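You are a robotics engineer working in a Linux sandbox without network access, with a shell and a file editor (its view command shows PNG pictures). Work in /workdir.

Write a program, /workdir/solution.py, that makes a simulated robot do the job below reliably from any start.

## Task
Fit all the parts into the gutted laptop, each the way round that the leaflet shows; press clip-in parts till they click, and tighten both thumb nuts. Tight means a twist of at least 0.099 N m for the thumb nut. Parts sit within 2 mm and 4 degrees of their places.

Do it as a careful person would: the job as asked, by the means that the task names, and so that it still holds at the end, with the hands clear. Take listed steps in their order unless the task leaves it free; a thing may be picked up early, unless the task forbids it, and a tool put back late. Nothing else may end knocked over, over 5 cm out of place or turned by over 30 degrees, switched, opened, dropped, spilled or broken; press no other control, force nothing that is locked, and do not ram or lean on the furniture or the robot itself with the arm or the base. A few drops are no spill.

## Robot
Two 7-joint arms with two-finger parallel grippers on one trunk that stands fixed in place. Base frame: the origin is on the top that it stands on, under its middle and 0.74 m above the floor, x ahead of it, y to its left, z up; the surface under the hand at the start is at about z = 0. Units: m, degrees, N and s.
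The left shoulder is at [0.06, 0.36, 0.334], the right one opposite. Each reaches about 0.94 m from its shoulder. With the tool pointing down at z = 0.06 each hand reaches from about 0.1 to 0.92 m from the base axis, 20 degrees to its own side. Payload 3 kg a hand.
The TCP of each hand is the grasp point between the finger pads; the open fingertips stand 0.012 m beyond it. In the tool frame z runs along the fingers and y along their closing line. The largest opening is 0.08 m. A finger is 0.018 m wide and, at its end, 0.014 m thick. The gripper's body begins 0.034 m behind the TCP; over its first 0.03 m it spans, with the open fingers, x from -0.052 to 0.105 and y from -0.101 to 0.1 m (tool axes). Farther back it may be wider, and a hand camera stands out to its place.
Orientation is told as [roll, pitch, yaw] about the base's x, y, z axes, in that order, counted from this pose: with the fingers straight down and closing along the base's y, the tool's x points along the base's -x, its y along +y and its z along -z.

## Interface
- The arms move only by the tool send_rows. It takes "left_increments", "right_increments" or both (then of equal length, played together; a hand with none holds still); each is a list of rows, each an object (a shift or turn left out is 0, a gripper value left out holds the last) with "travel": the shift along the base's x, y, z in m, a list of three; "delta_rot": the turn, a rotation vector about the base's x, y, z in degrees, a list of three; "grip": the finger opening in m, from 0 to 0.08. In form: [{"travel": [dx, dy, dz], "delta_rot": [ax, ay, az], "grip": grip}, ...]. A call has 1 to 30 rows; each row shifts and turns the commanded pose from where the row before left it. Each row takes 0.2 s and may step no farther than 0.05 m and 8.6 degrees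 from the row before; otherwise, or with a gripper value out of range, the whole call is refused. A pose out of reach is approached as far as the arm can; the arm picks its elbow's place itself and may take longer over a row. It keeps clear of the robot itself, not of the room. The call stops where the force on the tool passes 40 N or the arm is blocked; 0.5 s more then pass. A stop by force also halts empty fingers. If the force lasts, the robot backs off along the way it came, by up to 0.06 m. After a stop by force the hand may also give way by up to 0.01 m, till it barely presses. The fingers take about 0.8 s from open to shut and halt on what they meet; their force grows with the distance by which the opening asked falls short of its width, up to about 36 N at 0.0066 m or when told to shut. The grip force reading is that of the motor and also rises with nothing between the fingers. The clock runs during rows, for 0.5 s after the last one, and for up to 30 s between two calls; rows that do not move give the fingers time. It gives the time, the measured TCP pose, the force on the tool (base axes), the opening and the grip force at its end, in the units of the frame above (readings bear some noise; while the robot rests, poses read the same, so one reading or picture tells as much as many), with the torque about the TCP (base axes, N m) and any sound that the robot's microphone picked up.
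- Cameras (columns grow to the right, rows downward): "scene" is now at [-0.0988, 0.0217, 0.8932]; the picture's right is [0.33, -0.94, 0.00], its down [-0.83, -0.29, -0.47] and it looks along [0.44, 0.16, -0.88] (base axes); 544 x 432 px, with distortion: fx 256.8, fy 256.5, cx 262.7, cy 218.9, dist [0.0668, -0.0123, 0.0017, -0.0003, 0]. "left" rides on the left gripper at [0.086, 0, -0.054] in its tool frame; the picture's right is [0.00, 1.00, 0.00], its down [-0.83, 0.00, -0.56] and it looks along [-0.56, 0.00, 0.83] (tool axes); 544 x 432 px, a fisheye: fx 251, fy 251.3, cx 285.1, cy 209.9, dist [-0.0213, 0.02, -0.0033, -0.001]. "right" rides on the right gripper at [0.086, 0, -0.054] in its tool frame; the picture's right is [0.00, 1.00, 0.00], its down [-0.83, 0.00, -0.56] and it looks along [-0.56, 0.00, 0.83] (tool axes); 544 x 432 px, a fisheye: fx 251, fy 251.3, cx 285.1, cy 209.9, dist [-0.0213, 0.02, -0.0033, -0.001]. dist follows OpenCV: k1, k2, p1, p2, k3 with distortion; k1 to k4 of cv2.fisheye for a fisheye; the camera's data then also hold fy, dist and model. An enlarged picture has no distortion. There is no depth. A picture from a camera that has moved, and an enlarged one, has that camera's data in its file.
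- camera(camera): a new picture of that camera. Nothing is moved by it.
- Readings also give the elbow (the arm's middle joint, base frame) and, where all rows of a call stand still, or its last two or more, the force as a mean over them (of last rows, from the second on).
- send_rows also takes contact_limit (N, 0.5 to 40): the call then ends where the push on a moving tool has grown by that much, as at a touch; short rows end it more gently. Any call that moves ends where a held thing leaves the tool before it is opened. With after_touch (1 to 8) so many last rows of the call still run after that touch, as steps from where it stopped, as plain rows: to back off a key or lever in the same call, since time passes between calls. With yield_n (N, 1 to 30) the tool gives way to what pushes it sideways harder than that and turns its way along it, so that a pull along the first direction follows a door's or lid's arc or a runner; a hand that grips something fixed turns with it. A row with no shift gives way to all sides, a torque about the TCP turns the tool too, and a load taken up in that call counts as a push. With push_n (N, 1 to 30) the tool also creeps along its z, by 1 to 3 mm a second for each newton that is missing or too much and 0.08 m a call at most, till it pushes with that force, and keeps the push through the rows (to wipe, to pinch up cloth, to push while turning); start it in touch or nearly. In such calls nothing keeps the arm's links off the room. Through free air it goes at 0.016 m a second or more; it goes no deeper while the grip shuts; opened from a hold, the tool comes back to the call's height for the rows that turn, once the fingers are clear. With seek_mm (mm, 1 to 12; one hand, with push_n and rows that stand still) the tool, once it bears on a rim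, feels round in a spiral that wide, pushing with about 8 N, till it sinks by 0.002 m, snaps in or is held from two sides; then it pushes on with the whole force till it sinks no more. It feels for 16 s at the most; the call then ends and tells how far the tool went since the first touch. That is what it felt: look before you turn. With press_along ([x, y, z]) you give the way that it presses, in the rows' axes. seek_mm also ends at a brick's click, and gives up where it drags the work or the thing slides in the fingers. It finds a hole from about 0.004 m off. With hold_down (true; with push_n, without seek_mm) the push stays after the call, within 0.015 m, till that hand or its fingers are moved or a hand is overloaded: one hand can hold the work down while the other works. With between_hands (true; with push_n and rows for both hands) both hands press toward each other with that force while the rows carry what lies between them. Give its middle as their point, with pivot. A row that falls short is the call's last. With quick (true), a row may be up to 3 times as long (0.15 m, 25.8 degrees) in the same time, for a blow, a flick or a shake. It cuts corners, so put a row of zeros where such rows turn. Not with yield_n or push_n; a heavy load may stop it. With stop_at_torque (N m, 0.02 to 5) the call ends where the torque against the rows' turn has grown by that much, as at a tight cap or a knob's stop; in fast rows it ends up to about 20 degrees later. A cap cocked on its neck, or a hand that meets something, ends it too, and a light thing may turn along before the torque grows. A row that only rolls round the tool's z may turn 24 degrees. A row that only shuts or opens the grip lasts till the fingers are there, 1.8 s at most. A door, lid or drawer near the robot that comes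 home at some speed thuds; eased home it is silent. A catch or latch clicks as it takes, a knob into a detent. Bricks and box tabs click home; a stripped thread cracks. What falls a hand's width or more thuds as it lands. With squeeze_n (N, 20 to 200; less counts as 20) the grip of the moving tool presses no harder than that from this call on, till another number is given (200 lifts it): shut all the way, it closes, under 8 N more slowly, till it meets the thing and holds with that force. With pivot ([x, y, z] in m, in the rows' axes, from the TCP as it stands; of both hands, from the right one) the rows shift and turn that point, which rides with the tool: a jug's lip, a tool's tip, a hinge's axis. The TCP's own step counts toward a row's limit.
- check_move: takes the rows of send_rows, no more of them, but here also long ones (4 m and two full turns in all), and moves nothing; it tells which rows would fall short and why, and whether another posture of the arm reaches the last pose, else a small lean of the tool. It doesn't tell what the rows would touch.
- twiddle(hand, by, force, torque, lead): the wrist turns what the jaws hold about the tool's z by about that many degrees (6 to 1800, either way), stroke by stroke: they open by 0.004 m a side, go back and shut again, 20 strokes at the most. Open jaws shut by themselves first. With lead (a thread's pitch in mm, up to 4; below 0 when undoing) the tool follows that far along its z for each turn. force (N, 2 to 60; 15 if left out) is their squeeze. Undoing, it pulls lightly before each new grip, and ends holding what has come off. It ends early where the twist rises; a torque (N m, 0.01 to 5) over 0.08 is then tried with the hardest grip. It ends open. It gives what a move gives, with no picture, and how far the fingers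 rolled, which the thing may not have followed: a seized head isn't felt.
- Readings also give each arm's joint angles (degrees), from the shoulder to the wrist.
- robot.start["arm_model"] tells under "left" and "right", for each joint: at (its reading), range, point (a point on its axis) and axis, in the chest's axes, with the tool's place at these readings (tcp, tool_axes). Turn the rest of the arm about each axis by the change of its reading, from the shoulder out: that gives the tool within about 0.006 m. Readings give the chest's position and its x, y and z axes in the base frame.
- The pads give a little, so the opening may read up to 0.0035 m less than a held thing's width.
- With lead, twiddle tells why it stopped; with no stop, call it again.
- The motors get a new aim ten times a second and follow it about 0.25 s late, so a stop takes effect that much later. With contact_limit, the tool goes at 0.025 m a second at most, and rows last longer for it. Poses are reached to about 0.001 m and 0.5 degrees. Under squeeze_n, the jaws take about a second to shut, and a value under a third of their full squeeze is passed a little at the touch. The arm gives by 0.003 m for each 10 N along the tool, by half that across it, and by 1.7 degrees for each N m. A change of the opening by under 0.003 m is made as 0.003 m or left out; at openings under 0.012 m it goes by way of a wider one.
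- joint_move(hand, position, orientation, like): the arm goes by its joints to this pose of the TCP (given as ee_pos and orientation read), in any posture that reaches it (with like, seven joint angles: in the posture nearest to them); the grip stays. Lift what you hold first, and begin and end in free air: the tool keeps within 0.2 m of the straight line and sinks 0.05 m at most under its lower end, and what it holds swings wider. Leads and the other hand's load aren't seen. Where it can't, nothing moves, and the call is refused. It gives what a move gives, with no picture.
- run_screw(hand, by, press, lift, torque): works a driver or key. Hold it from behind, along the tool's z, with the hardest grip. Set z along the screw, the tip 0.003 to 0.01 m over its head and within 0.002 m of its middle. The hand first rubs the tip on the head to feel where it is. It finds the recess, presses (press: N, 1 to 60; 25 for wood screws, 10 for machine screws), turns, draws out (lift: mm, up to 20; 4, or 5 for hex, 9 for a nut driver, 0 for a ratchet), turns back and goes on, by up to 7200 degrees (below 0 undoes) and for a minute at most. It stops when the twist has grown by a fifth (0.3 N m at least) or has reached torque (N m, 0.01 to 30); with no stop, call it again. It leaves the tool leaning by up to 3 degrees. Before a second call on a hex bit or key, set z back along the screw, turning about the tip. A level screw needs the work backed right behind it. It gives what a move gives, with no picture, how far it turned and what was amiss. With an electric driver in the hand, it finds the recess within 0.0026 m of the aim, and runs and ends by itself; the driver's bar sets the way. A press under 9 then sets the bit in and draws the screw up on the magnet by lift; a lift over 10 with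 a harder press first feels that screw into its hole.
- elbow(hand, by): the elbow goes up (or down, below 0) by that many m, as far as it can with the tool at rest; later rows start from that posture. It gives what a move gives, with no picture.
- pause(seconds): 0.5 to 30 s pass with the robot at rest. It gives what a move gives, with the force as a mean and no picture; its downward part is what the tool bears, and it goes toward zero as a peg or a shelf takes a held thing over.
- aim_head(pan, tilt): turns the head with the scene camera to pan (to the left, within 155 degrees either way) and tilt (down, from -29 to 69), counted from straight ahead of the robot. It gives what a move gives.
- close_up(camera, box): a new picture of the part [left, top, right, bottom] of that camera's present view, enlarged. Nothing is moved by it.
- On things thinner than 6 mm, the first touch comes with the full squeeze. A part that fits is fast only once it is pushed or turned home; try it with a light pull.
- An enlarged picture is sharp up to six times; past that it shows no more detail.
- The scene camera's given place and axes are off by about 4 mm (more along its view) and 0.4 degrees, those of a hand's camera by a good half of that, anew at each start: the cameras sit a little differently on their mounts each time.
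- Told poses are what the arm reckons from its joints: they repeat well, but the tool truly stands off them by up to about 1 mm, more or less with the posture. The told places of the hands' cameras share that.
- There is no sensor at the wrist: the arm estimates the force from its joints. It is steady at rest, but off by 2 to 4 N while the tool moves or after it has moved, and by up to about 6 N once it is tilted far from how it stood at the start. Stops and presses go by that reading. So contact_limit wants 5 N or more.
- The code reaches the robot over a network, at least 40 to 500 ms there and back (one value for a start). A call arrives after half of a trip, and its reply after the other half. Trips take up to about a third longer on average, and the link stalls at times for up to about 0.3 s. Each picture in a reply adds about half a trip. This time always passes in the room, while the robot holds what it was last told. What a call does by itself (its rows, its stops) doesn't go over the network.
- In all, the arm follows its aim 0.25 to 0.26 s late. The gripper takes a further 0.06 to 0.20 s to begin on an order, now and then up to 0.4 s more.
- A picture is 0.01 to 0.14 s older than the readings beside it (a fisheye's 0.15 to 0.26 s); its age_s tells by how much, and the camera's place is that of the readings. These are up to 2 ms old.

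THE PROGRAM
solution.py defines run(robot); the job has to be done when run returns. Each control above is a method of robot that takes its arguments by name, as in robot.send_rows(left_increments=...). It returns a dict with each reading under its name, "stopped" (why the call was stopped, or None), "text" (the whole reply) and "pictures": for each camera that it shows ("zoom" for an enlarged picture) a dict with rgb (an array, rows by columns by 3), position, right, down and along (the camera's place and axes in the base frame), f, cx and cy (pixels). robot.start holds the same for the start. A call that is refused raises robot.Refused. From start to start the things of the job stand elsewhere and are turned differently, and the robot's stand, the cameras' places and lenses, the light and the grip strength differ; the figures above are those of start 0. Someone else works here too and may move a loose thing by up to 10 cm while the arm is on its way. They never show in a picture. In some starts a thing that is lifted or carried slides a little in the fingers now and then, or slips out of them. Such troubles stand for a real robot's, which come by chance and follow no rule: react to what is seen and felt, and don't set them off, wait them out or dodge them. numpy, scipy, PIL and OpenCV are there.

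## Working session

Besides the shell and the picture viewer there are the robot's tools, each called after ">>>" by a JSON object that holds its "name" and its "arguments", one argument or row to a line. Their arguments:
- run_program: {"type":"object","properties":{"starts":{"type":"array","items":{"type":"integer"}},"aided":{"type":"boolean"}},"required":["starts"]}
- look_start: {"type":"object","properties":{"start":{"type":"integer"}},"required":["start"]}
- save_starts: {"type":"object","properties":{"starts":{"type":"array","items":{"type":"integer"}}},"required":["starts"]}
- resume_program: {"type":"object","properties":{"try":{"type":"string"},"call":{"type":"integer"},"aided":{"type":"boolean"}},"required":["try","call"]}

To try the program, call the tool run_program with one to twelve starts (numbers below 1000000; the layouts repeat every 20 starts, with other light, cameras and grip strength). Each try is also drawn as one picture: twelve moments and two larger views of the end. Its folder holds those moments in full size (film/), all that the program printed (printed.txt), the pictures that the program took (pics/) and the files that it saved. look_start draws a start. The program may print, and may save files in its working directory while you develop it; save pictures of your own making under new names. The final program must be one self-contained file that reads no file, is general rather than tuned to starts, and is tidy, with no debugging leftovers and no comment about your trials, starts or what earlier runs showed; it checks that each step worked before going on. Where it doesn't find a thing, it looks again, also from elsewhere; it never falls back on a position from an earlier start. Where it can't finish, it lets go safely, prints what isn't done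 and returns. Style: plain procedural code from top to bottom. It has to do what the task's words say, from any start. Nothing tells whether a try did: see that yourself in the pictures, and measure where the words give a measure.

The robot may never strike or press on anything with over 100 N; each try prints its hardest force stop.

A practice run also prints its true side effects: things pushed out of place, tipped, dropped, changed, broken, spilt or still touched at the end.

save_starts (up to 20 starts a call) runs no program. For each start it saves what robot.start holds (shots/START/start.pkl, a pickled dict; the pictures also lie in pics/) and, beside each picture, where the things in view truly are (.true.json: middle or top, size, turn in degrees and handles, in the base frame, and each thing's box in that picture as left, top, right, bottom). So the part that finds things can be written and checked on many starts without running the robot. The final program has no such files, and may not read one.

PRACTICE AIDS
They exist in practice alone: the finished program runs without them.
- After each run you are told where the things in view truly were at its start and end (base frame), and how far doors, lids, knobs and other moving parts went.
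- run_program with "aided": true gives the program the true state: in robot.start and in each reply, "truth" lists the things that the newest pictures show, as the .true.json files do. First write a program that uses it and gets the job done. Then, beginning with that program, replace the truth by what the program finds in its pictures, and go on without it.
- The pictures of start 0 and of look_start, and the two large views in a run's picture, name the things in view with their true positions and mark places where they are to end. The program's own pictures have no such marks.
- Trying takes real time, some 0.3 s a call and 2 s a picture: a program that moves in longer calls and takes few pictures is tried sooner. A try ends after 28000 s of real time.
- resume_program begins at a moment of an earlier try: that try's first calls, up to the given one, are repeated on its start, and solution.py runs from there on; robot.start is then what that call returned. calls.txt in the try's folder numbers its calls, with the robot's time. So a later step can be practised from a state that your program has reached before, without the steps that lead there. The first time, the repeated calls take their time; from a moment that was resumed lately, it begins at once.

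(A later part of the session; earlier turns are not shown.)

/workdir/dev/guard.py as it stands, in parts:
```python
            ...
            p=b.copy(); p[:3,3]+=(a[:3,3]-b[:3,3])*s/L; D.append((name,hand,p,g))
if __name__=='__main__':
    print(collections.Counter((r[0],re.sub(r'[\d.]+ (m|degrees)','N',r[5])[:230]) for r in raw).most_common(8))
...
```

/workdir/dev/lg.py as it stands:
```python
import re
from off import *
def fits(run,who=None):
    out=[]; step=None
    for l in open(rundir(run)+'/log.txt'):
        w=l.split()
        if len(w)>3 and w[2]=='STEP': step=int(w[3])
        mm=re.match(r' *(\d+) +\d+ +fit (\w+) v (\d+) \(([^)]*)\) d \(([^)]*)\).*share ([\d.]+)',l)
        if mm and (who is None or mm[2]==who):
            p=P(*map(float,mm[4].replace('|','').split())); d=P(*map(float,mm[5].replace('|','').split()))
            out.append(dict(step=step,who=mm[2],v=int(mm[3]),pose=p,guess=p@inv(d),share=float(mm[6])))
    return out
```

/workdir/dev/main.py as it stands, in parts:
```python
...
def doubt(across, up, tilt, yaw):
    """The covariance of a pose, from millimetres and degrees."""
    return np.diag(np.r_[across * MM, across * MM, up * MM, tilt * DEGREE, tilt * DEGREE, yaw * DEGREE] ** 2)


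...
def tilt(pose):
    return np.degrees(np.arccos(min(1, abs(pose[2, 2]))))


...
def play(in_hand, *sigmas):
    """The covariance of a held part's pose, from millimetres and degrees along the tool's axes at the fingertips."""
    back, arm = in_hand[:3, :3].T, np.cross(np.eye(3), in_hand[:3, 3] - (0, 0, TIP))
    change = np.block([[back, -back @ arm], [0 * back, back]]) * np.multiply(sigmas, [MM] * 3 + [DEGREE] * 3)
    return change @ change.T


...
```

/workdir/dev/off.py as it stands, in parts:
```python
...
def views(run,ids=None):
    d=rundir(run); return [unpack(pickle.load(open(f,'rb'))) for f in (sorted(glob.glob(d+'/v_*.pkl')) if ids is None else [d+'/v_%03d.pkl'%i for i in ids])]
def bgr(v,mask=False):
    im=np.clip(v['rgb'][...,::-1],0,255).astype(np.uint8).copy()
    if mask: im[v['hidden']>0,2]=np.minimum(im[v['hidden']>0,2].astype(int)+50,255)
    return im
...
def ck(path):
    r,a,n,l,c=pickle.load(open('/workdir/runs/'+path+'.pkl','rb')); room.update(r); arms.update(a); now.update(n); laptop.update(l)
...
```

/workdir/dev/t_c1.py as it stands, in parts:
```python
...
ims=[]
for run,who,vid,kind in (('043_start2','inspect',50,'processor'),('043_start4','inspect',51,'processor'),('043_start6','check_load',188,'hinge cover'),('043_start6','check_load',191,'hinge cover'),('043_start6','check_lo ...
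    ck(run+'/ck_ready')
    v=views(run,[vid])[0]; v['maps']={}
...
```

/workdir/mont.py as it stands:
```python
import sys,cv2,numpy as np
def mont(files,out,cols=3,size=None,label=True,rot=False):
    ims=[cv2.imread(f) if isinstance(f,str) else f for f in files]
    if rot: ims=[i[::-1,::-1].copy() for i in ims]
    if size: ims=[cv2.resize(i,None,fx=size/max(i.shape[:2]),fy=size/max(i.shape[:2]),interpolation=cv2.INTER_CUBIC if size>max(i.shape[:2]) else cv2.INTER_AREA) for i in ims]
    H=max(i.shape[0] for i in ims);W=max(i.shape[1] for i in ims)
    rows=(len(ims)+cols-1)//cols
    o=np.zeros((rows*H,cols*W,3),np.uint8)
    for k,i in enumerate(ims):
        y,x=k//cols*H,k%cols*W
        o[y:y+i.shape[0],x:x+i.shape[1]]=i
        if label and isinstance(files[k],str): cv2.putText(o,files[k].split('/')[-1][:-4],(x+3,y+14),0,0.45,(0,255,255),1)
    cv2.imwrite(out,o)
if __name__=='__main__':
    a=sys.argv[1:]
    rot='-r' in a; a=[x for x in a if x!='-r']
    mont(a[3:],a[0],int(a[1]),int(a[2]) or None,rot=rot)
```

View /workdir/o.png

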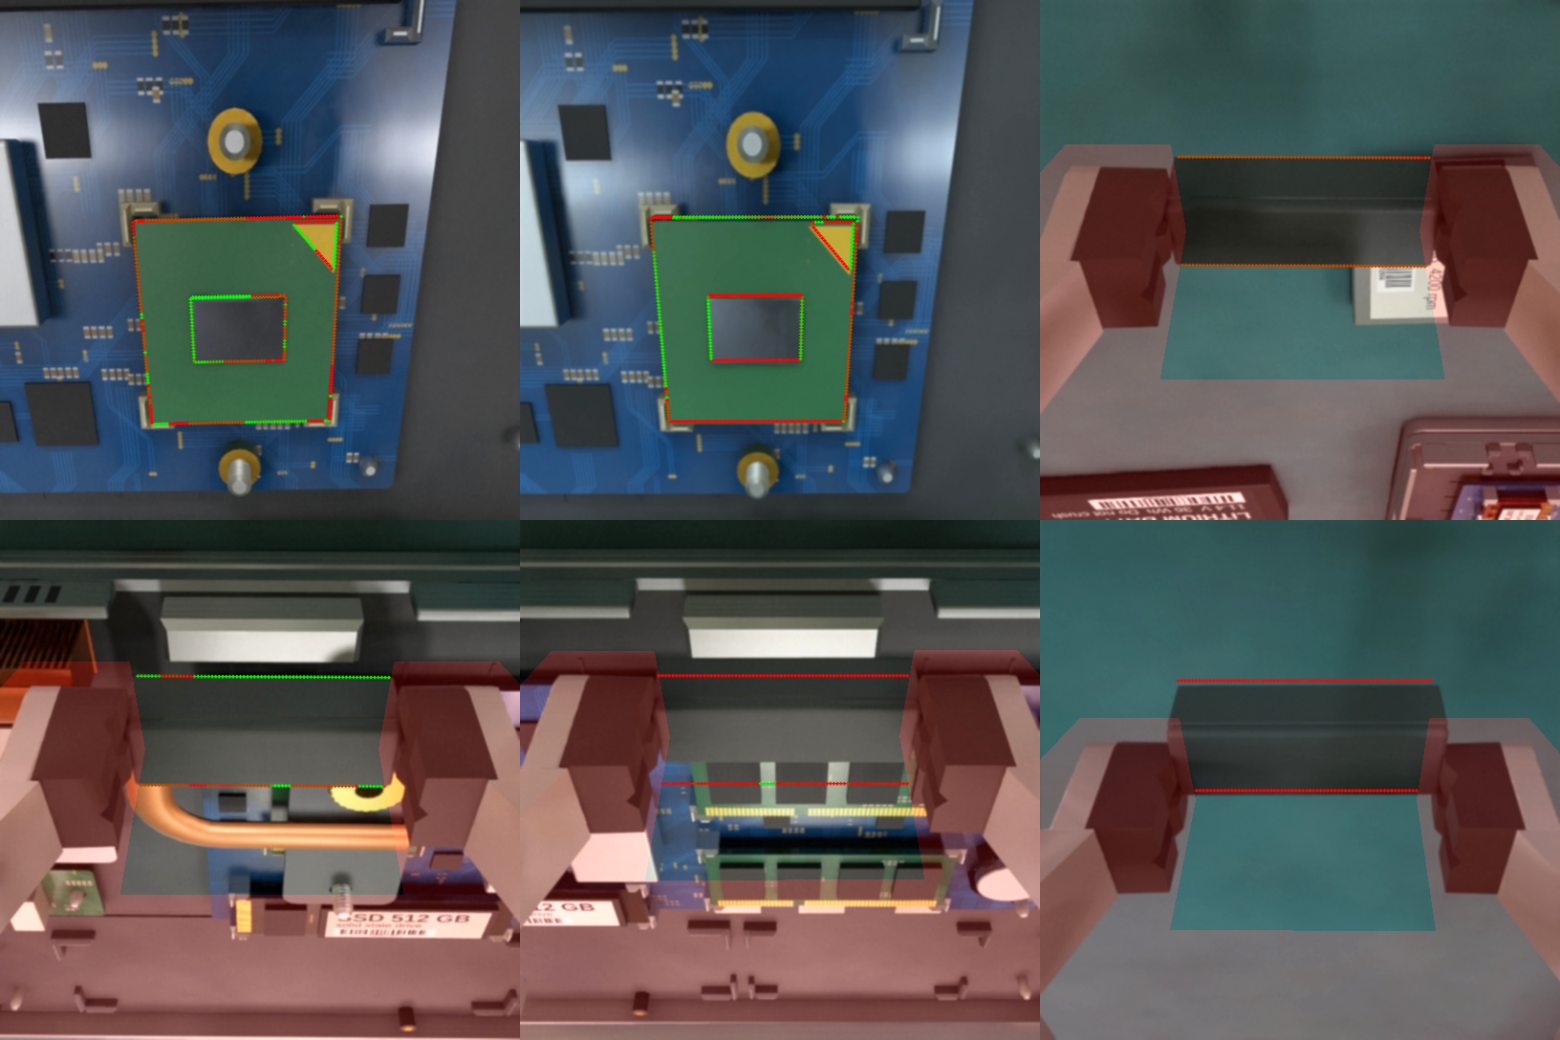

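```bash
cd /workdir && awk '$1>=1372 && $1<=1400' runs/043_start6/log.txt | cut -c1-330; echo; awk '$1>=1135 && $1<=1160' runs/043_start6/log.txt | cut -c1-230; cat runs/043_start6/printed.txt | head -30; ls runs/043_start6 | grep -v "^v_\|^ck_"
```

```text
1372  1054 picture 232 right [ 0.45  -0.107 -0.001] 0.16
1372  1054    fit settle v 232 (450.65 -108.40 -2.39 | -1.49 -1.70 93.19) d (0.21 -0.46 -1.12 | -1.68 -1.58 0.11) ±(0.17 0.18 0.69 | 1.17 1.48 0.23) share 0.93
1372  1054    fit settle v 232 (450.19 -108.67 -0.98 | 0.02 -0.01 93.09) d (0.13 0.02 -0.08 | 0.02 -0.01 -0.06) ±(0.10 0.10 0.30 | 0.15 0.15 0.22) share 0.89
1372  1054 <locate 3.0s ('hard disk', '(450.19 -108.67 -0.98 | 0.02 -0.01 93.09)')
1372  1054 <best_plan 0.0s (np.float64(1.6), 'right', 93, '(0.00 -0.00 15.70 | 180.00 0.00 -0.00)', True)
1373  1055 join r  1.0 t 2164.0 (462.5 -110.3 140.3) [1.0, 4.6, -26.2] F [4.0, -0.1, 1.5] gap 0.0291 gf 0.1  
1374  1055 join r  2.0 t 2165.9 (453.6 -168.3 80.4) [0.2, 0.3, -87.2] F [1.5, 0.1, 1.1] gap 0.0291 gf 0.0  
1375  1055 send r  ([0.0, 0.0, 0.0], [0, 0, 0]) t 2167.4 (453.7 -168.3 80.3) [0.2, 0.2, -87.1] F [1.4, 0.2, 1.2] gap 0.0799 gf 0.1  
1376  1056 picture 233 right [ 0.451 -0.119  0.006] 0.06646609914662514
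1376  1056    fit settle v 233 (450.63 -108.89 -1.80 | 0.03 1.52 93.08) d (-0.25 -0.42 -0.82 | 0.01 1.53 -0.01) ±(0.05 0.09 0.20 | 0.77 0.55 0.13) share 0.72
1376  1056    fit settle v 233 (450.59 -108.81 -1.27 | -0.00 0.01 93.03) d (-0.33 0.04 -0.37 | -0.00 0.01 -0.04) ±(0.05 0.07 0.15 | 0.15 0.15 0.13) share 0.68
1377  1056 join r  1.0 t 2168.8 (450.9 -108.0 69.9) [0.0, -0.1, -87.1] F [1.7, 0.7, 0.6] gap 0.0799 gf 0.0  
1378  1057 send r  ([-0.3, -0.8, -29.5], [0.1, 0.0, 0.1]) t 2170.1 (450.3 -109.7 40.4) [-0.1, -0.1, -86.7] F [1.6, 0.3, 1.0] gap 0.0799 gf 0.1  
1379  1057 send r  ([0.2, 0.7, -10.0], [-0.0, 0.0, -0.2]) t 2173.1 (450.4 -108.7 31.2) [-0.1, -0.1, -87.2] F [1.5, 0.2, 0.3] gap 0.0799 gf 0.2  
1380  1057 send r  ([0.1, 0.0, -0.8], [-0.0, 0.0, 0.0]) t 2174.2 (450.3 -108.4 30.2) [-0.1, -0.1, -87.2] F [1.7, -0.3, 0.8] gap 0.0799 gf 0.0  
1381  1058 picture 234 right [ 0.451 -0.119  0.006] 0.06646609914662514
1381  1058    fit pick v 234 (450.28 -108.69 -1.29 | 0.03 0.16 93.03) d (0.14 0.30 -0.02 | 0.03 0.15 -0.00) ±(0.13 0.05 0.12 | 0.14 0.10 0.10) share 0.81
1382  1058 send r  ([0.0, 0.0, 0.0], [0, 0, 0]) t 2175.7 (450.2 -108.4 30.2) [-0.1, -0.1, -87.2] F [1.6, -0.4, 1.0] gap 0.0659 gf 0.1  
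1383  1059 send r  ([0.0, -0.2, -4.0], [-0.0, 0.0, 0.0]) t 2177.6 (450.4 -108.8 26.3) [-0.1, -0.1, -87.2] F [1.6, -0.5, 0.4] gap 0.0659 gf 0.0  
1384  1059 send r  ([0.0, 0.1, -4.0], [-0.0, 0.0, 0.0]) t 2179.5 (450.2 -108.5 21.9) [-0.1, -0.1, -87.2] F [1.3, -0.3, 0.6] gap 0.0659 gf 0.0  
1385  1059 send r  ([0.0, 0.0, -4.0], [-0.0, 0.0, 0.0]) t 2181.3 (450.0 -108.2 17.9) [-0.1, -0.1, -87.2] F [2.0, 0.3, 0.8] gap 0.0659 gf 0.1  
1386  1060 send r  ([0.2, -0.4, -3.5], [-0.0, 0.0, 0.0]) t 2183.0 (451.1 -108.5 14.6) [-0.1, -0.1, -87.2] F [1.4, 0.6, 0.2] gap 0.0659 gf 0.1  
1387  1060 send r  ([0.0, 0.0, 0.0], [0, 0, 0]) t 2184.7 (451.1 -108.5 14.6) [-0.1, -0.1, -87.2] F [1.1, 0.5, 0.0] gap 0.055 gf 0.2  
1388  1060 send r  ([0.0, 0.0, 0.0], [0, 0, 0]) t 2185.7 (451.1 -108.5 14.6) [0.0, 0.0, -87.2] F [1.4, 0.6, 0.1] gap 0.0533 gf 17.7  
1389  1061 send r  ([0.0, 0.0, 0.0], [0, 0, 0]) t 2186.8 (451.1 -108.5 14.6) [0.0, 0.0, -87.2] F [1.2, 0.5, 0.2] gap 0.0529 gf 35.6  
1390  1061 send r  ([0.0, 0.0, 12.0], [0.0, 0.0, 0.0]) t 2188.2 (450.9 -108.8 26.5) [0.0, 0.0, -87.2] F [2.3, -0.4, -0.7] gap 0.0529 gf 35.7  
1391  1062 send r  ([0.0, 0.0, 43.5], [0.0, 0.0, 0.0]) t 2189.7 (451.0 -108.7 69.4) [-0.1, 0.0, -87.2] F [1.3, 0.4, -0.6] gap 0.0529 gf 35.8  
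1392  1062 picture 235 right [ 0.451 -0.119  0.061] 0.06646609914662514
1392  1062    fit check_load v 235 (450.72 -108.95 53.66 | 0.10 0.37 92.84) d (-0.09 -0.56 0.15 | -0.02 0.21 -0.19) ±(0.11 0.07 0.09 | 0.25 0.11 0.14) share 0.66
1392  1062    fit check_load v 235 (450.82 -108.80 53.82 | 0.19 0.29 92.65) d (0.06 -0.67 0.31 | 0.07 0.12 -0.38) ±(0.14 0.06 0.11 | 0.28 0.11 0.14) share 0.70
1392  1062    fit check_load v 235 (450.81 -108.61 53.95 | 0.19 0.20 92.67) d (0.24 -0.67 0.44 | 0.07 0.04 -0.36) ±(0.21 0.06 0.15 | 0.28 0.14 0.14) share 0.69
1392  1062 <pick 8.2s (-0.14 -0.27 0.04 | 0.00 -0.37 -0.04)
1392  1062 CHECKPOINT picked15 call 1392
1393  1064 join r  21.0 t 2193.2 (298.8 83.3 65.9) [-0.1, 1.4, 62.7] F [0.2, 0.4, 0.5] gap 0.0034 gf 0.0 STOP stopped (right hand): the held thing left the tool; the commanded pose is now the measured one stopped (right hand): the held thing left the tool; the commanded pose is now the measured one
1393  1064 <set_in TROUBLE the right arm was stopped: stopped (right hand): the held thing left the tool; the commanded pose is now the measured one
1393  1064 <fit_part TROUBLE the right arm was stopped: stopped (right hand): the held thing left the tool; the commanded pose is now the measured one
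1393  1064 <recover 0.0s 
1394  1064 join r  2.0 t 2194.6 (318.7 119.3 199.8) [0.1, -0.2, 61.5] F [1.7, 1.1, 0.2] gap 0.0 gf 28.6  
1395  1065 picture 236 right [0.299 0.083 0.   ] 0.16
1396  1066 join r  8.0 t 2198.3 (260.1 96.2 200.5) [-0.2, 0.1, 161.6] F [1.5, 0.4, 1.2] gap 0.0 gf 28.7  
1397  1066 picture 237 right [0.299 0.083 0.   ] 0.16
1398  1067 join r  0.0 t 2200.6 (431.7 -117.7 423.0) [-0.7, 1.6, 102.6] F [1.4, 1.1, 0.9] gap 0.0 gf 29.0  
1399  1068 join r  1.0 t 2202.4 (296.2 -360.3 646.2) [-0.1, -0.5, 44.8] F [0.9, 1.3, 0.2] gap 0.0 gf 28.4  
1400  1068 join l  1.0 t 2204.3 (467.9 488.7 423.3) [0.1, 0.1, -4.7] F [-2.1, -1.6, -0.6] gap 0.0 gf 28.4  

1135   915 send r  ([0.0, 0.0, 0.0], [0, 0, 0]) t 1815.8 (129.7 -120.4 33.8) [0.0, 0.0, -75.0] F [1.5, -0.5, 1.4] gap 0.0556 gf 0.0  
1136   916 send r  ([0.1, 0.9, -4.0], [0.0, 0.0, 0.0]) t 1817.7 (129.6 -119.5 29.0) [0.0, 0.0, -74.9] F [1.3, 0.6, 0.8] gap 0.0556 gf 0.1  
1137   916 send r  ([0.2, 0.2, -4.0], [0.0, 0.0, 0.0]) t 1819.5 (129.6 -119.2 26.1) [0.0, 0.0, -75.0] F [0.9, 0.4, 1.4] gap 0.0556 gf 0.1  
1138   916 send r  ([0.2, 0.0, -4.0], [0.0, 0.0, 0.0]) t 1821.4 (129.9 -119.0 21.1) [0.0, 0.0, -75.0] F [1.5, 0.9, 1.5] gap 0.0556 gf 0.1  
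1139   917 send r  ([0.0, -0.2, -3.8], [0.0, 0.0, 0.0]) t 1823.0 (129.5 -119.3 18.4) [0.0, 0.0, -75.0] F [2.3, 0.2, 0.9] gap 0.0556 gf 0.1  
1140   917 send r  ([0.3, 0.0, -1.1], [0.0, 0.0, 0.0]) t 1824.3 (130.3 -119.1 16.7) [0.0, 0.0, -75.0] F [2.4, 0.5, 0.5] gap 0.0556 gf 0.1  
1141   918 send r  ([0.0, 0.0, 0.0], [0, 0, 0]) t 1825.5 (130.3 -119.1 16.6) [0.0, 0.0, -75.0] F [2.2, 0.5, 0.4] gap 0.0456 gf 0.1  
1142   918 send r  ([0.0, 0.0, 0.0], [0, 0, 0]) t 1826.6 (130.3 -119.1 16.6) [0.0, 0.0, -75.0] F [2.7, 0.5, 0.7] gap 0.0435 gf 18.3  
1143   919 send r  ([0.0, 0.0, 0.0], [0, 0, 0]) t 1827.8 (130.2 -119.1 16.6) [0.0, 0.0, -75.0] F [2.7, 0.5, 0.7] gap 0.0433 gf 36.1  
1144   919 send r  ([0.0, 0.0, 12.0], [0.0, 0.0, 0.0]) t 1829.5 (129.8 -119.1 28.6) [0.0, 0.0, -74.9] F [1.8, -0.3, 1.0] gap 0.0433 gf 36.1  
1145   920 send r  ([0.0, 0.0, 41.4], [0.0, 0.0, 0.0]) t 1831.0 (130.3 -119.3 69.9) [0.0, 0.0, -74.9] F [1.3, 0.4, -0.3] gap 0.0433 gf 36.2  
1146   921 picture 200 right [ 0.132 -0.126  0.057] 0.038542867825258925
1146   921    fit check_load v 200 (131.64 -125.66 52.18 | -0.12 0.03 15.06) d (-0.00 0.06 -0.01 | -0.10 0.01 -0.02) ±(0.30 0.12 0.09 | 0.27 0.30 0.35) share 0.29
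1146   921    fit check_load v 200 (131.62 -125.67 52.19 | -0.28 0.15 14.87) d (-0.03 0.05 -0.01 | -0.26 0.13 -0.21) ±(0.74 0.19 0.13 | 0.41 0.84 1.15) share 0.29
1146   921    fit check_load v 200 (131.59 -125.61 52.25 | -0.77 0.18 14.84) d (-0.05 0.11 0.05 | -0.75 0.16 -0.23) ±(0.74 2.18 1.43 | 3.21 0.84 1.13) share 0.29
1146   921 <pick 13.7s (0.05 -0.34 -0.67 | 0.03 -0.12 0.04)
1146   921 CHECKPOINT picked13 call 1146
1147   922 joint_move REFUSED it found no way there; nothing moved
1147   922 joint_move REFUSED it found no way there; nothing moved
1147   923 join r  1.0 t 1833.7 (164.7 -55.7 68.0) [-0.6, 9.8, -107.1] F [1.4, 0.9, 0.9] gap 0.0433 gf 35.8  
1148   924 join r  3.0 t 1836.2 (260.0 -43.3 74.1) [-0.8, 12.5, -140.5] F [1.9, -0.2, 0.1] gap 0.0433 gf 35.5  
1149   926 join r  1.0 t 1839.5 (383.3 -200.2 70.5) [0.0, -0.1, 154.0] F [1.9, 0.3, -1.2] gap 0.0433 gf 36.7  
1150   927 join r  0.0 t 1841.9 (441.8 139.1 69.6) [-0.2, 0.0, -179.7] F [2.5, -0.3, 1.5] gap 0.0433 gf 36.0  
1151   927 picture 201 right [0.435 0.139 0.057] 0.038542867825258925
1151   927    fit check_load v 201 (435.22 139.48 51.95 | -0.05 0.10 -89.77) d (0.01 -0.03 0.05 | -0.03 -0.13 -0.05) ±(0.30 0.13 0.09 | 0.29 0.34 0.37) share 0.13
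1151   927    fit check_load v 201 (435.01 139.47 53.31 | -0.44 0.06 -89.76) d (0.01 -0.24 1.41 | -0.42 -0.16 -0.04) ±(0.76 0.19 0.13 | 0.48 0.86 1.40) share 0.35
1151   927    fit check_load v 201 (440.98 139.47 56.20 | -14.01 0.09 -89.28) d (0.02 5.72 4.30 | -13.99 -0.13 0.45) ±(0.82 1.42 1.19 | 5.85 1.25 0.97) share 0.50
1152   928 picture 202 right [0.463 0.139 0.009] 0.12
1152   928    fit check_laptop v 202 (331.00 195.91 0.07 | -0.26 -0.01 -89.72) d (-0.66 0.68 0.82 | -0.03 -0.01 -0.02) ±(0.14 0.22 0.15 | 0.10 0.09 0.11) share 0.59
1153   929 send r  ([1.3, -0.0, -13.7], [-0.1, -0.2, 0.0]) t 1843.8 (443.4 138.8 56.6) [-0.2, 0.0, -179.7] F [0.7, -0.9, 0.7] gap 0.0433 gf 35.7  
1154   929 send r  ([-0.3, 0.2, -4.0], [0.0, 0.0, 0.0]) t 1845.6 (443.0 138.7 52.3) [-0.2, 0.0, -179.7] F [0.7, -0.5, 1.4] gap 0.0433 gf 36.2  
1155   930 send r  ([0.0, 0.3, -4.0], [0.0, 0.0, 0.0]) t 1847.5 (442.9 139.5 48.3) [-0.2, 0.0, -179.7] F [1.4, 0.0, 0.4] gap 0.0433 gf 35.5  
1156   931 send r  ([0.1, -0.3, -0.5], [0.0, 0.0, 0.0]) t 1848.5 (443.0 139.4 48.2) [-0.2, 0.0, -179.7] F [1.4, 0.0, 0.2] gap 0.0433 gf 35.8  
1157   931 send r  ([0.0, -0.3, -0.5], [0.0, 0.0, 0.0]) t 1849.6 (442.6 138.4 47.4) [-0.2, 0.0, -179.7] F [1.0, 0.2, 0.0] gap 0.0433 gf 36.6  
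1158   932 picture 203 right [0.436 0.139 0.036] 0.038542867825258925
1158   932    fit check_load v 203 (435.79 138.77 31.15 | -0.46 0.11 -89.74) d (-0.00 -0.02 0.04 | -0.02 0.05 0.02) ±(0.31 0.14 0.11 | 0.29 0.44 0.39) share 0.05
1158   932    fit check_load v 203 (435.80 138.78 31.17 | -0.45 0.39 -89.71) d (-0.02 -0.01 0.06 | -0.01 0.33 0.05) ±(0.83 0.19 0.15 | 0.49 1.16 1.43) share 0.05
1158   932    fit check_load v 203 (440.09 138.80 32.09 | -9.79 0.39 -89.81) d (-0.01 4.27 1.01 | -9.35 0.33 -0.05) ±(0.79 1.66 1.38 | 4.89 1.26 1.15) share 0.20
1158   932 <set_in TROUBLE the hinge cover has slid too far in the fingers
1158   932 <fit_part TROUBLE the hinge cover has slid too far in the fingers
1159   932 send r  ([0.0, -0.1, 22.6], [0.0, 0.0, 0.0]) t 1851.1 (442.8 138.4 69.8) [0.3, 0.0, -179.7] F [0.6, -0.2, 1.2] gap 0.0433 gf 35.9  
1160   934 join r  5.0 t 1853.9 (383.1 -200.9 69.8) [-0.1, -0.1, 153.0] F [1.2, -0.1, 1.0] gap 0.0433 gf 36.0  
Trouble: the wifi card has slid too far in the fingers.
Looking all over the table for the cooling fan.
Trouble: the fingers met something on their way to the thumb nut.
Trouble: the right hand has no clear way to its aim.
Trouble: the right hand has no clear way to its aim.
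FAILED 11 thumb nut
Trouble: the hinge cover has slid too far in the fingers.
Trouble: the right arm was stopped: stopped (right hand): the held thing left the tool; the commanded pose is now the measured one.
Looking all over the table for the hard disk.
Looking all over the table for the hard disk.
Trouble: the hard disk is nowhere to be seen.
Looking all over the table for the hard disk.
Looking all over the table for the hard disk.
Trouble: the hard disk is nowhere to be seen.
FAILED 15 hard disk
Trouble: the right hand has no clear way to its aim.
Trouble: the right hand has no clear way to its aim.
Trouble: the right hand has no clear way to its aim.
FAILED 17 speaker
Trouble: the speaker does not go into its place.
Trouble: the speaker does not go into its place.
Trouble: the speaker does not go into its place.
FAILED 18 speaker
calls.txt
film
film.png
log.txt
pics
printed.txt
solution.py
```

```bash
cd /workdir/dev && cat > t_c2.py <<'E'
from off import *
V=views('043_start6',[234,235,236,237])
cv2.imwrite('/workdir/o.png',np.vstack([np.hstack([cv2.resize(bgr(v),(640,640)) for v in V[:2]]),np.hstack([cv2.resize(bgr(v),(640,640)) for v in V[2:]])]))
E
python t_c2.py
```

```text
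(no output)
```

View /workdir/o.png

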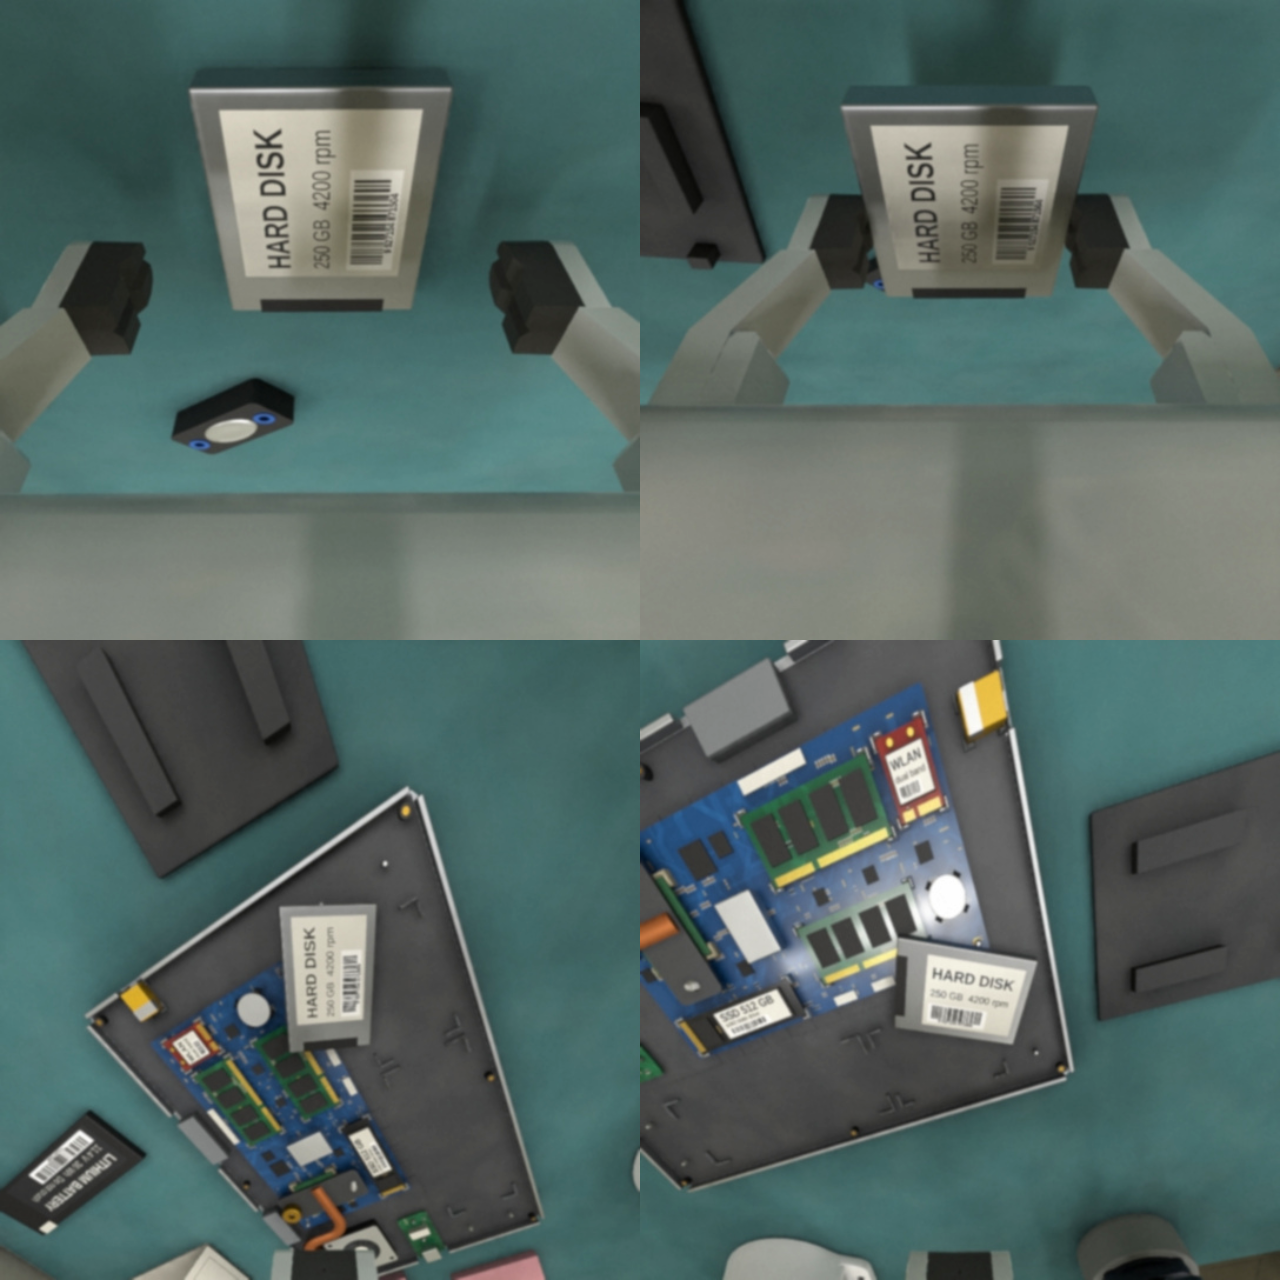

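```bash
cd /workdir/dev && cat > reg.py <<'E'
from lg import *
import os
def cases(runs=('043_start1','043_start2','043_start3','043_start4','043_start6')):
    out=[]
    for run in runs:
        F=fits(run); lap=None; last=None
        for i,f in enumerate(F):
            if f['step'] is None: continue
            if f['who']=='check_laptop': lap=f['pose']
            if f['who'] in('inspect','pick','check_load','check_laptop') and (f['who'],f['v'])!=last:
                out.append(dict(f,run=run,lap=lap,kind=STEPS[f['step']][0]))
            last=(f['who'],f['v'])
    return out
state=[None]
def prep(c):
    key=(c['run'],c['step'])
    if state[0]!=key:
        laptop.clear(); ck(c['run']+('/ck_done%d'%(c['step']-1) if c['step'] else '/ck_ready')); state[0]=key
    if c['lap'] is not None: laptop['pose']=c['lap']
    v=views(c['run'],[c['v']])[0]; v['maps']={}
    return v
def run_case(c):
    v=prep(c); k=c['kind']
    if c['who']=='inspect': return m.fit(MODELS[k],c['guess'],doubt(1.5,0.7,1.5,2),v,2*MM)
    if c['who']=='pick': return m.fit(MODELS[k],c['guess'],doubt(0.35,0.3,0.16,0.3),v,1.5*MM)
    if c['who']=='check_load':
        return m.fit(MODELS[k],c['guess'],play(inv(v['tool'])@c['guess'],0.15,0.3,0.15,0.5,0.3,0.4),v,0.7*MM)
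def report(who,tag):
    C=[c for c in cases() if c['who']==who]; res={}
    for c in C:
        p,_,s=run_case(c); d=inv(c['guess'])@p
        res.setdefault(c['kind'],[]).append((s,norm(d[:2,3])*1e3,abs(d[2,3])*1e3,tilt(d),c['run'][-1],c['v']))
    print(tag,who)
    for k,r in res.items():
        a=np.array([x[:4] for x in r]); w=min(r)
        print('  %-18s n%3d share min %.2f (s%s v%d) p10 %.2f med %.2f | dxy med %.2f max %.2f dz %.2f tilt %.2f'%(k,len(r),w[0],w[4],w[5],np.percentile(a[:,0],10),np.median(a[:,0]),np.median(a[:,1]),a[:,1].max(),np.median(a[:,2]),np.median(a[:,3])))
if __name__=='__main__':
    for who in sys.argv[1:]: report(who,'')
E
time (python reg.py inspect > r0a.txt & python reg.py check_load > r0b.txt; wait); cat r0a.txt r0b.txt
```

```text
 inspect
  main board         n  5 share min 0.79 (s3 v38) p10 0.81 med 0.84 | dxy med 0.24 max 0.60 dz 0.18 tilt 0.20
  processor          n  5 share min 0.35 (s4 v51) p10 0.36 med 0.59 | dxy med 0.29 max 0.89 dz 0.15 tilt 0.24
  solid state stick  n  5 share min 0.74 (s1 v63) p10 0.78 med 0.84 | dxy med 0.42 max 0.50 dz 0.08 tilt 0.20
  wifi card          n  5 share min 0.85 (s6 v79) p10 0.86 med 0.89 | dxy med 0.35 max 0.92 dz 0.17 tilt 0.25
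  ram module         n 10 share min 0.62 (s1 v87) p10 0.63 med 0.67 | dxy med 0.34 max 0.75 dz 0.16 tilt 0.52
  coin cell          n  5 share min 0.90 (s3 v110) p10 0.92 med 0.96 | dxy med 0.40 max 0.55 dz 1.34 tilt 1.77
  port board         n  5 share min 0.68 (s2 v154) p10 0.68 med 0.73 | dxy med 0.55 max 1.12 dz 0.18 tilt 0.21
  heat sink          n  5 share min 0.70 (s4 v192) p10 0.72 med 0.74 | dxy med 0.41 max 1.01 dz 0.11 tilt 0.73
  thumb nut          n  8 share min 0.88 (s2 v178) p10 0.96 med 0.99 | dxy med 0.49 max 0.66 dz 0.25 tilt 0.30
  hinge cover        n  9 share min 0.47 (s1 v188) p10 0.53 med 0.58 | dxy med 0.61 max 0.94 dz 1.19 tilt 0.24
  charging jack      n  5 share min 0.88 (s1 v205) p10 0.90 med 0.93 | dxy med 0.40 max 0.82 dz 0.41 tilt 0.18
  hard disk          n  4 share min 0.72 (s1 v217) p10 0.73 med 0.76 | dxy med 0.19 max 0.44 dz 0.10 tilt 0.87
  battery            n  5 share min 0.51 (s2 v250) p10 0.54 med 0.59 | dxy med 0.41 max 0.50 dz 0.43 tilt 0.33
  speaker            n  7 share min 0.45 (s3 v274) p10 0.50 med 0.65 | dxy med 0.31 max 0.44 dz 0.20 tilt 0.18
  cooling fan        n  4 share min 0.95 (s3 v134) p10 0.95 med 0.96 | dxy med 0.51 max 0.91 dz 0.33 tilt 0.22
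 check_load
  main board         n 20 share min 0.55 (s2 v35) p10 0.56 med 0.69 | dxy med 0.53 max 0.98 dz 0.06 tilt 0.30
  processor          n 20 share min 0.54 (s4 v43) p10 0.64 med 0.81 | dxy med 0.34 max 0.57 dz 0.13 tilt 0.14
  solid state stick  n 20 share min 0.60 (s1 v55) p10 0.81 med 0.84 | dxy med 0.16 max 0.43 dz 0.11 tilt 0.30
  wifi card          n 21 share min 0.20 (s6 v67) p10 0.45 med 0.82 | dxy med 0.21 max 0.33 dz 0.12 tilt 0.11
  ram module         n 40 share min 0.19 (s1 v91) p10 0.48 med 0.61 | dxy med 0.25 max 0.82 dz 0.10 tilt 0.12
  coin cell          n 20 share min 0.10 (s6 v107) p10 0.30 med 0.73 | dxy med 0.17 max 0.60 dz 0.09 tilt 0.15
  port board         n 20 share min 0.12 (s2 v149) p10 0.34 med 0.54 | dxy med 0.31 max 0.48 dz 0.12 tilt 0.10
  heat sink          n 20 share min 0.41 (s3 v150) p10 0.51 med 0.57 | dxy med 0.29 max 0.90 dz 0.13 tilt 0.11
  thumb nut          n 32 share min 0.11 (s3 v163) p10 0.30 med 0.85 | dxy med 0.24 max 0.79 dz 0.17 tilt 0.08
  hinge cover        n 40 share min 0.01 (s4 v220) p10 0.28 med 0.46 | dxy med 0.09 max 0.34 dz 0.13 tilt 0.20
  charging jack      n 20 share min 0.04 (s6 v224) p10 0.20 med 0.87 | dxy med 0.16 max 0.39 dz 0.18 tilt 0.25
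  hard disk          n 17 share min 0.52 (s1 v210) p10 0.61 med 0.72 | dxy med 0.44 max 1.00 dz 0.15 tilt 0.17
  battery            n 20 share min 0.45 (s3 v239) p10 0.58 med 0.78 | dxy med 0.24 max 0.51 dz 0.10 tilt 0.17
  speaker            n 61 share min 0.06 (s6 v320) p10 0.47 med 0.61 | dxy med 0.23 max 0.58 dz 0.13 tilt 0.10
  cooling fan        n 16 share min 0.46 (s4 v161) p10 0.63 med 0.74 | dxy med 0.47 max 0.88 dz 0.20 tilt 0.22
real	0m13.700s
user	0m16.126s
sys	0m1.402s
```

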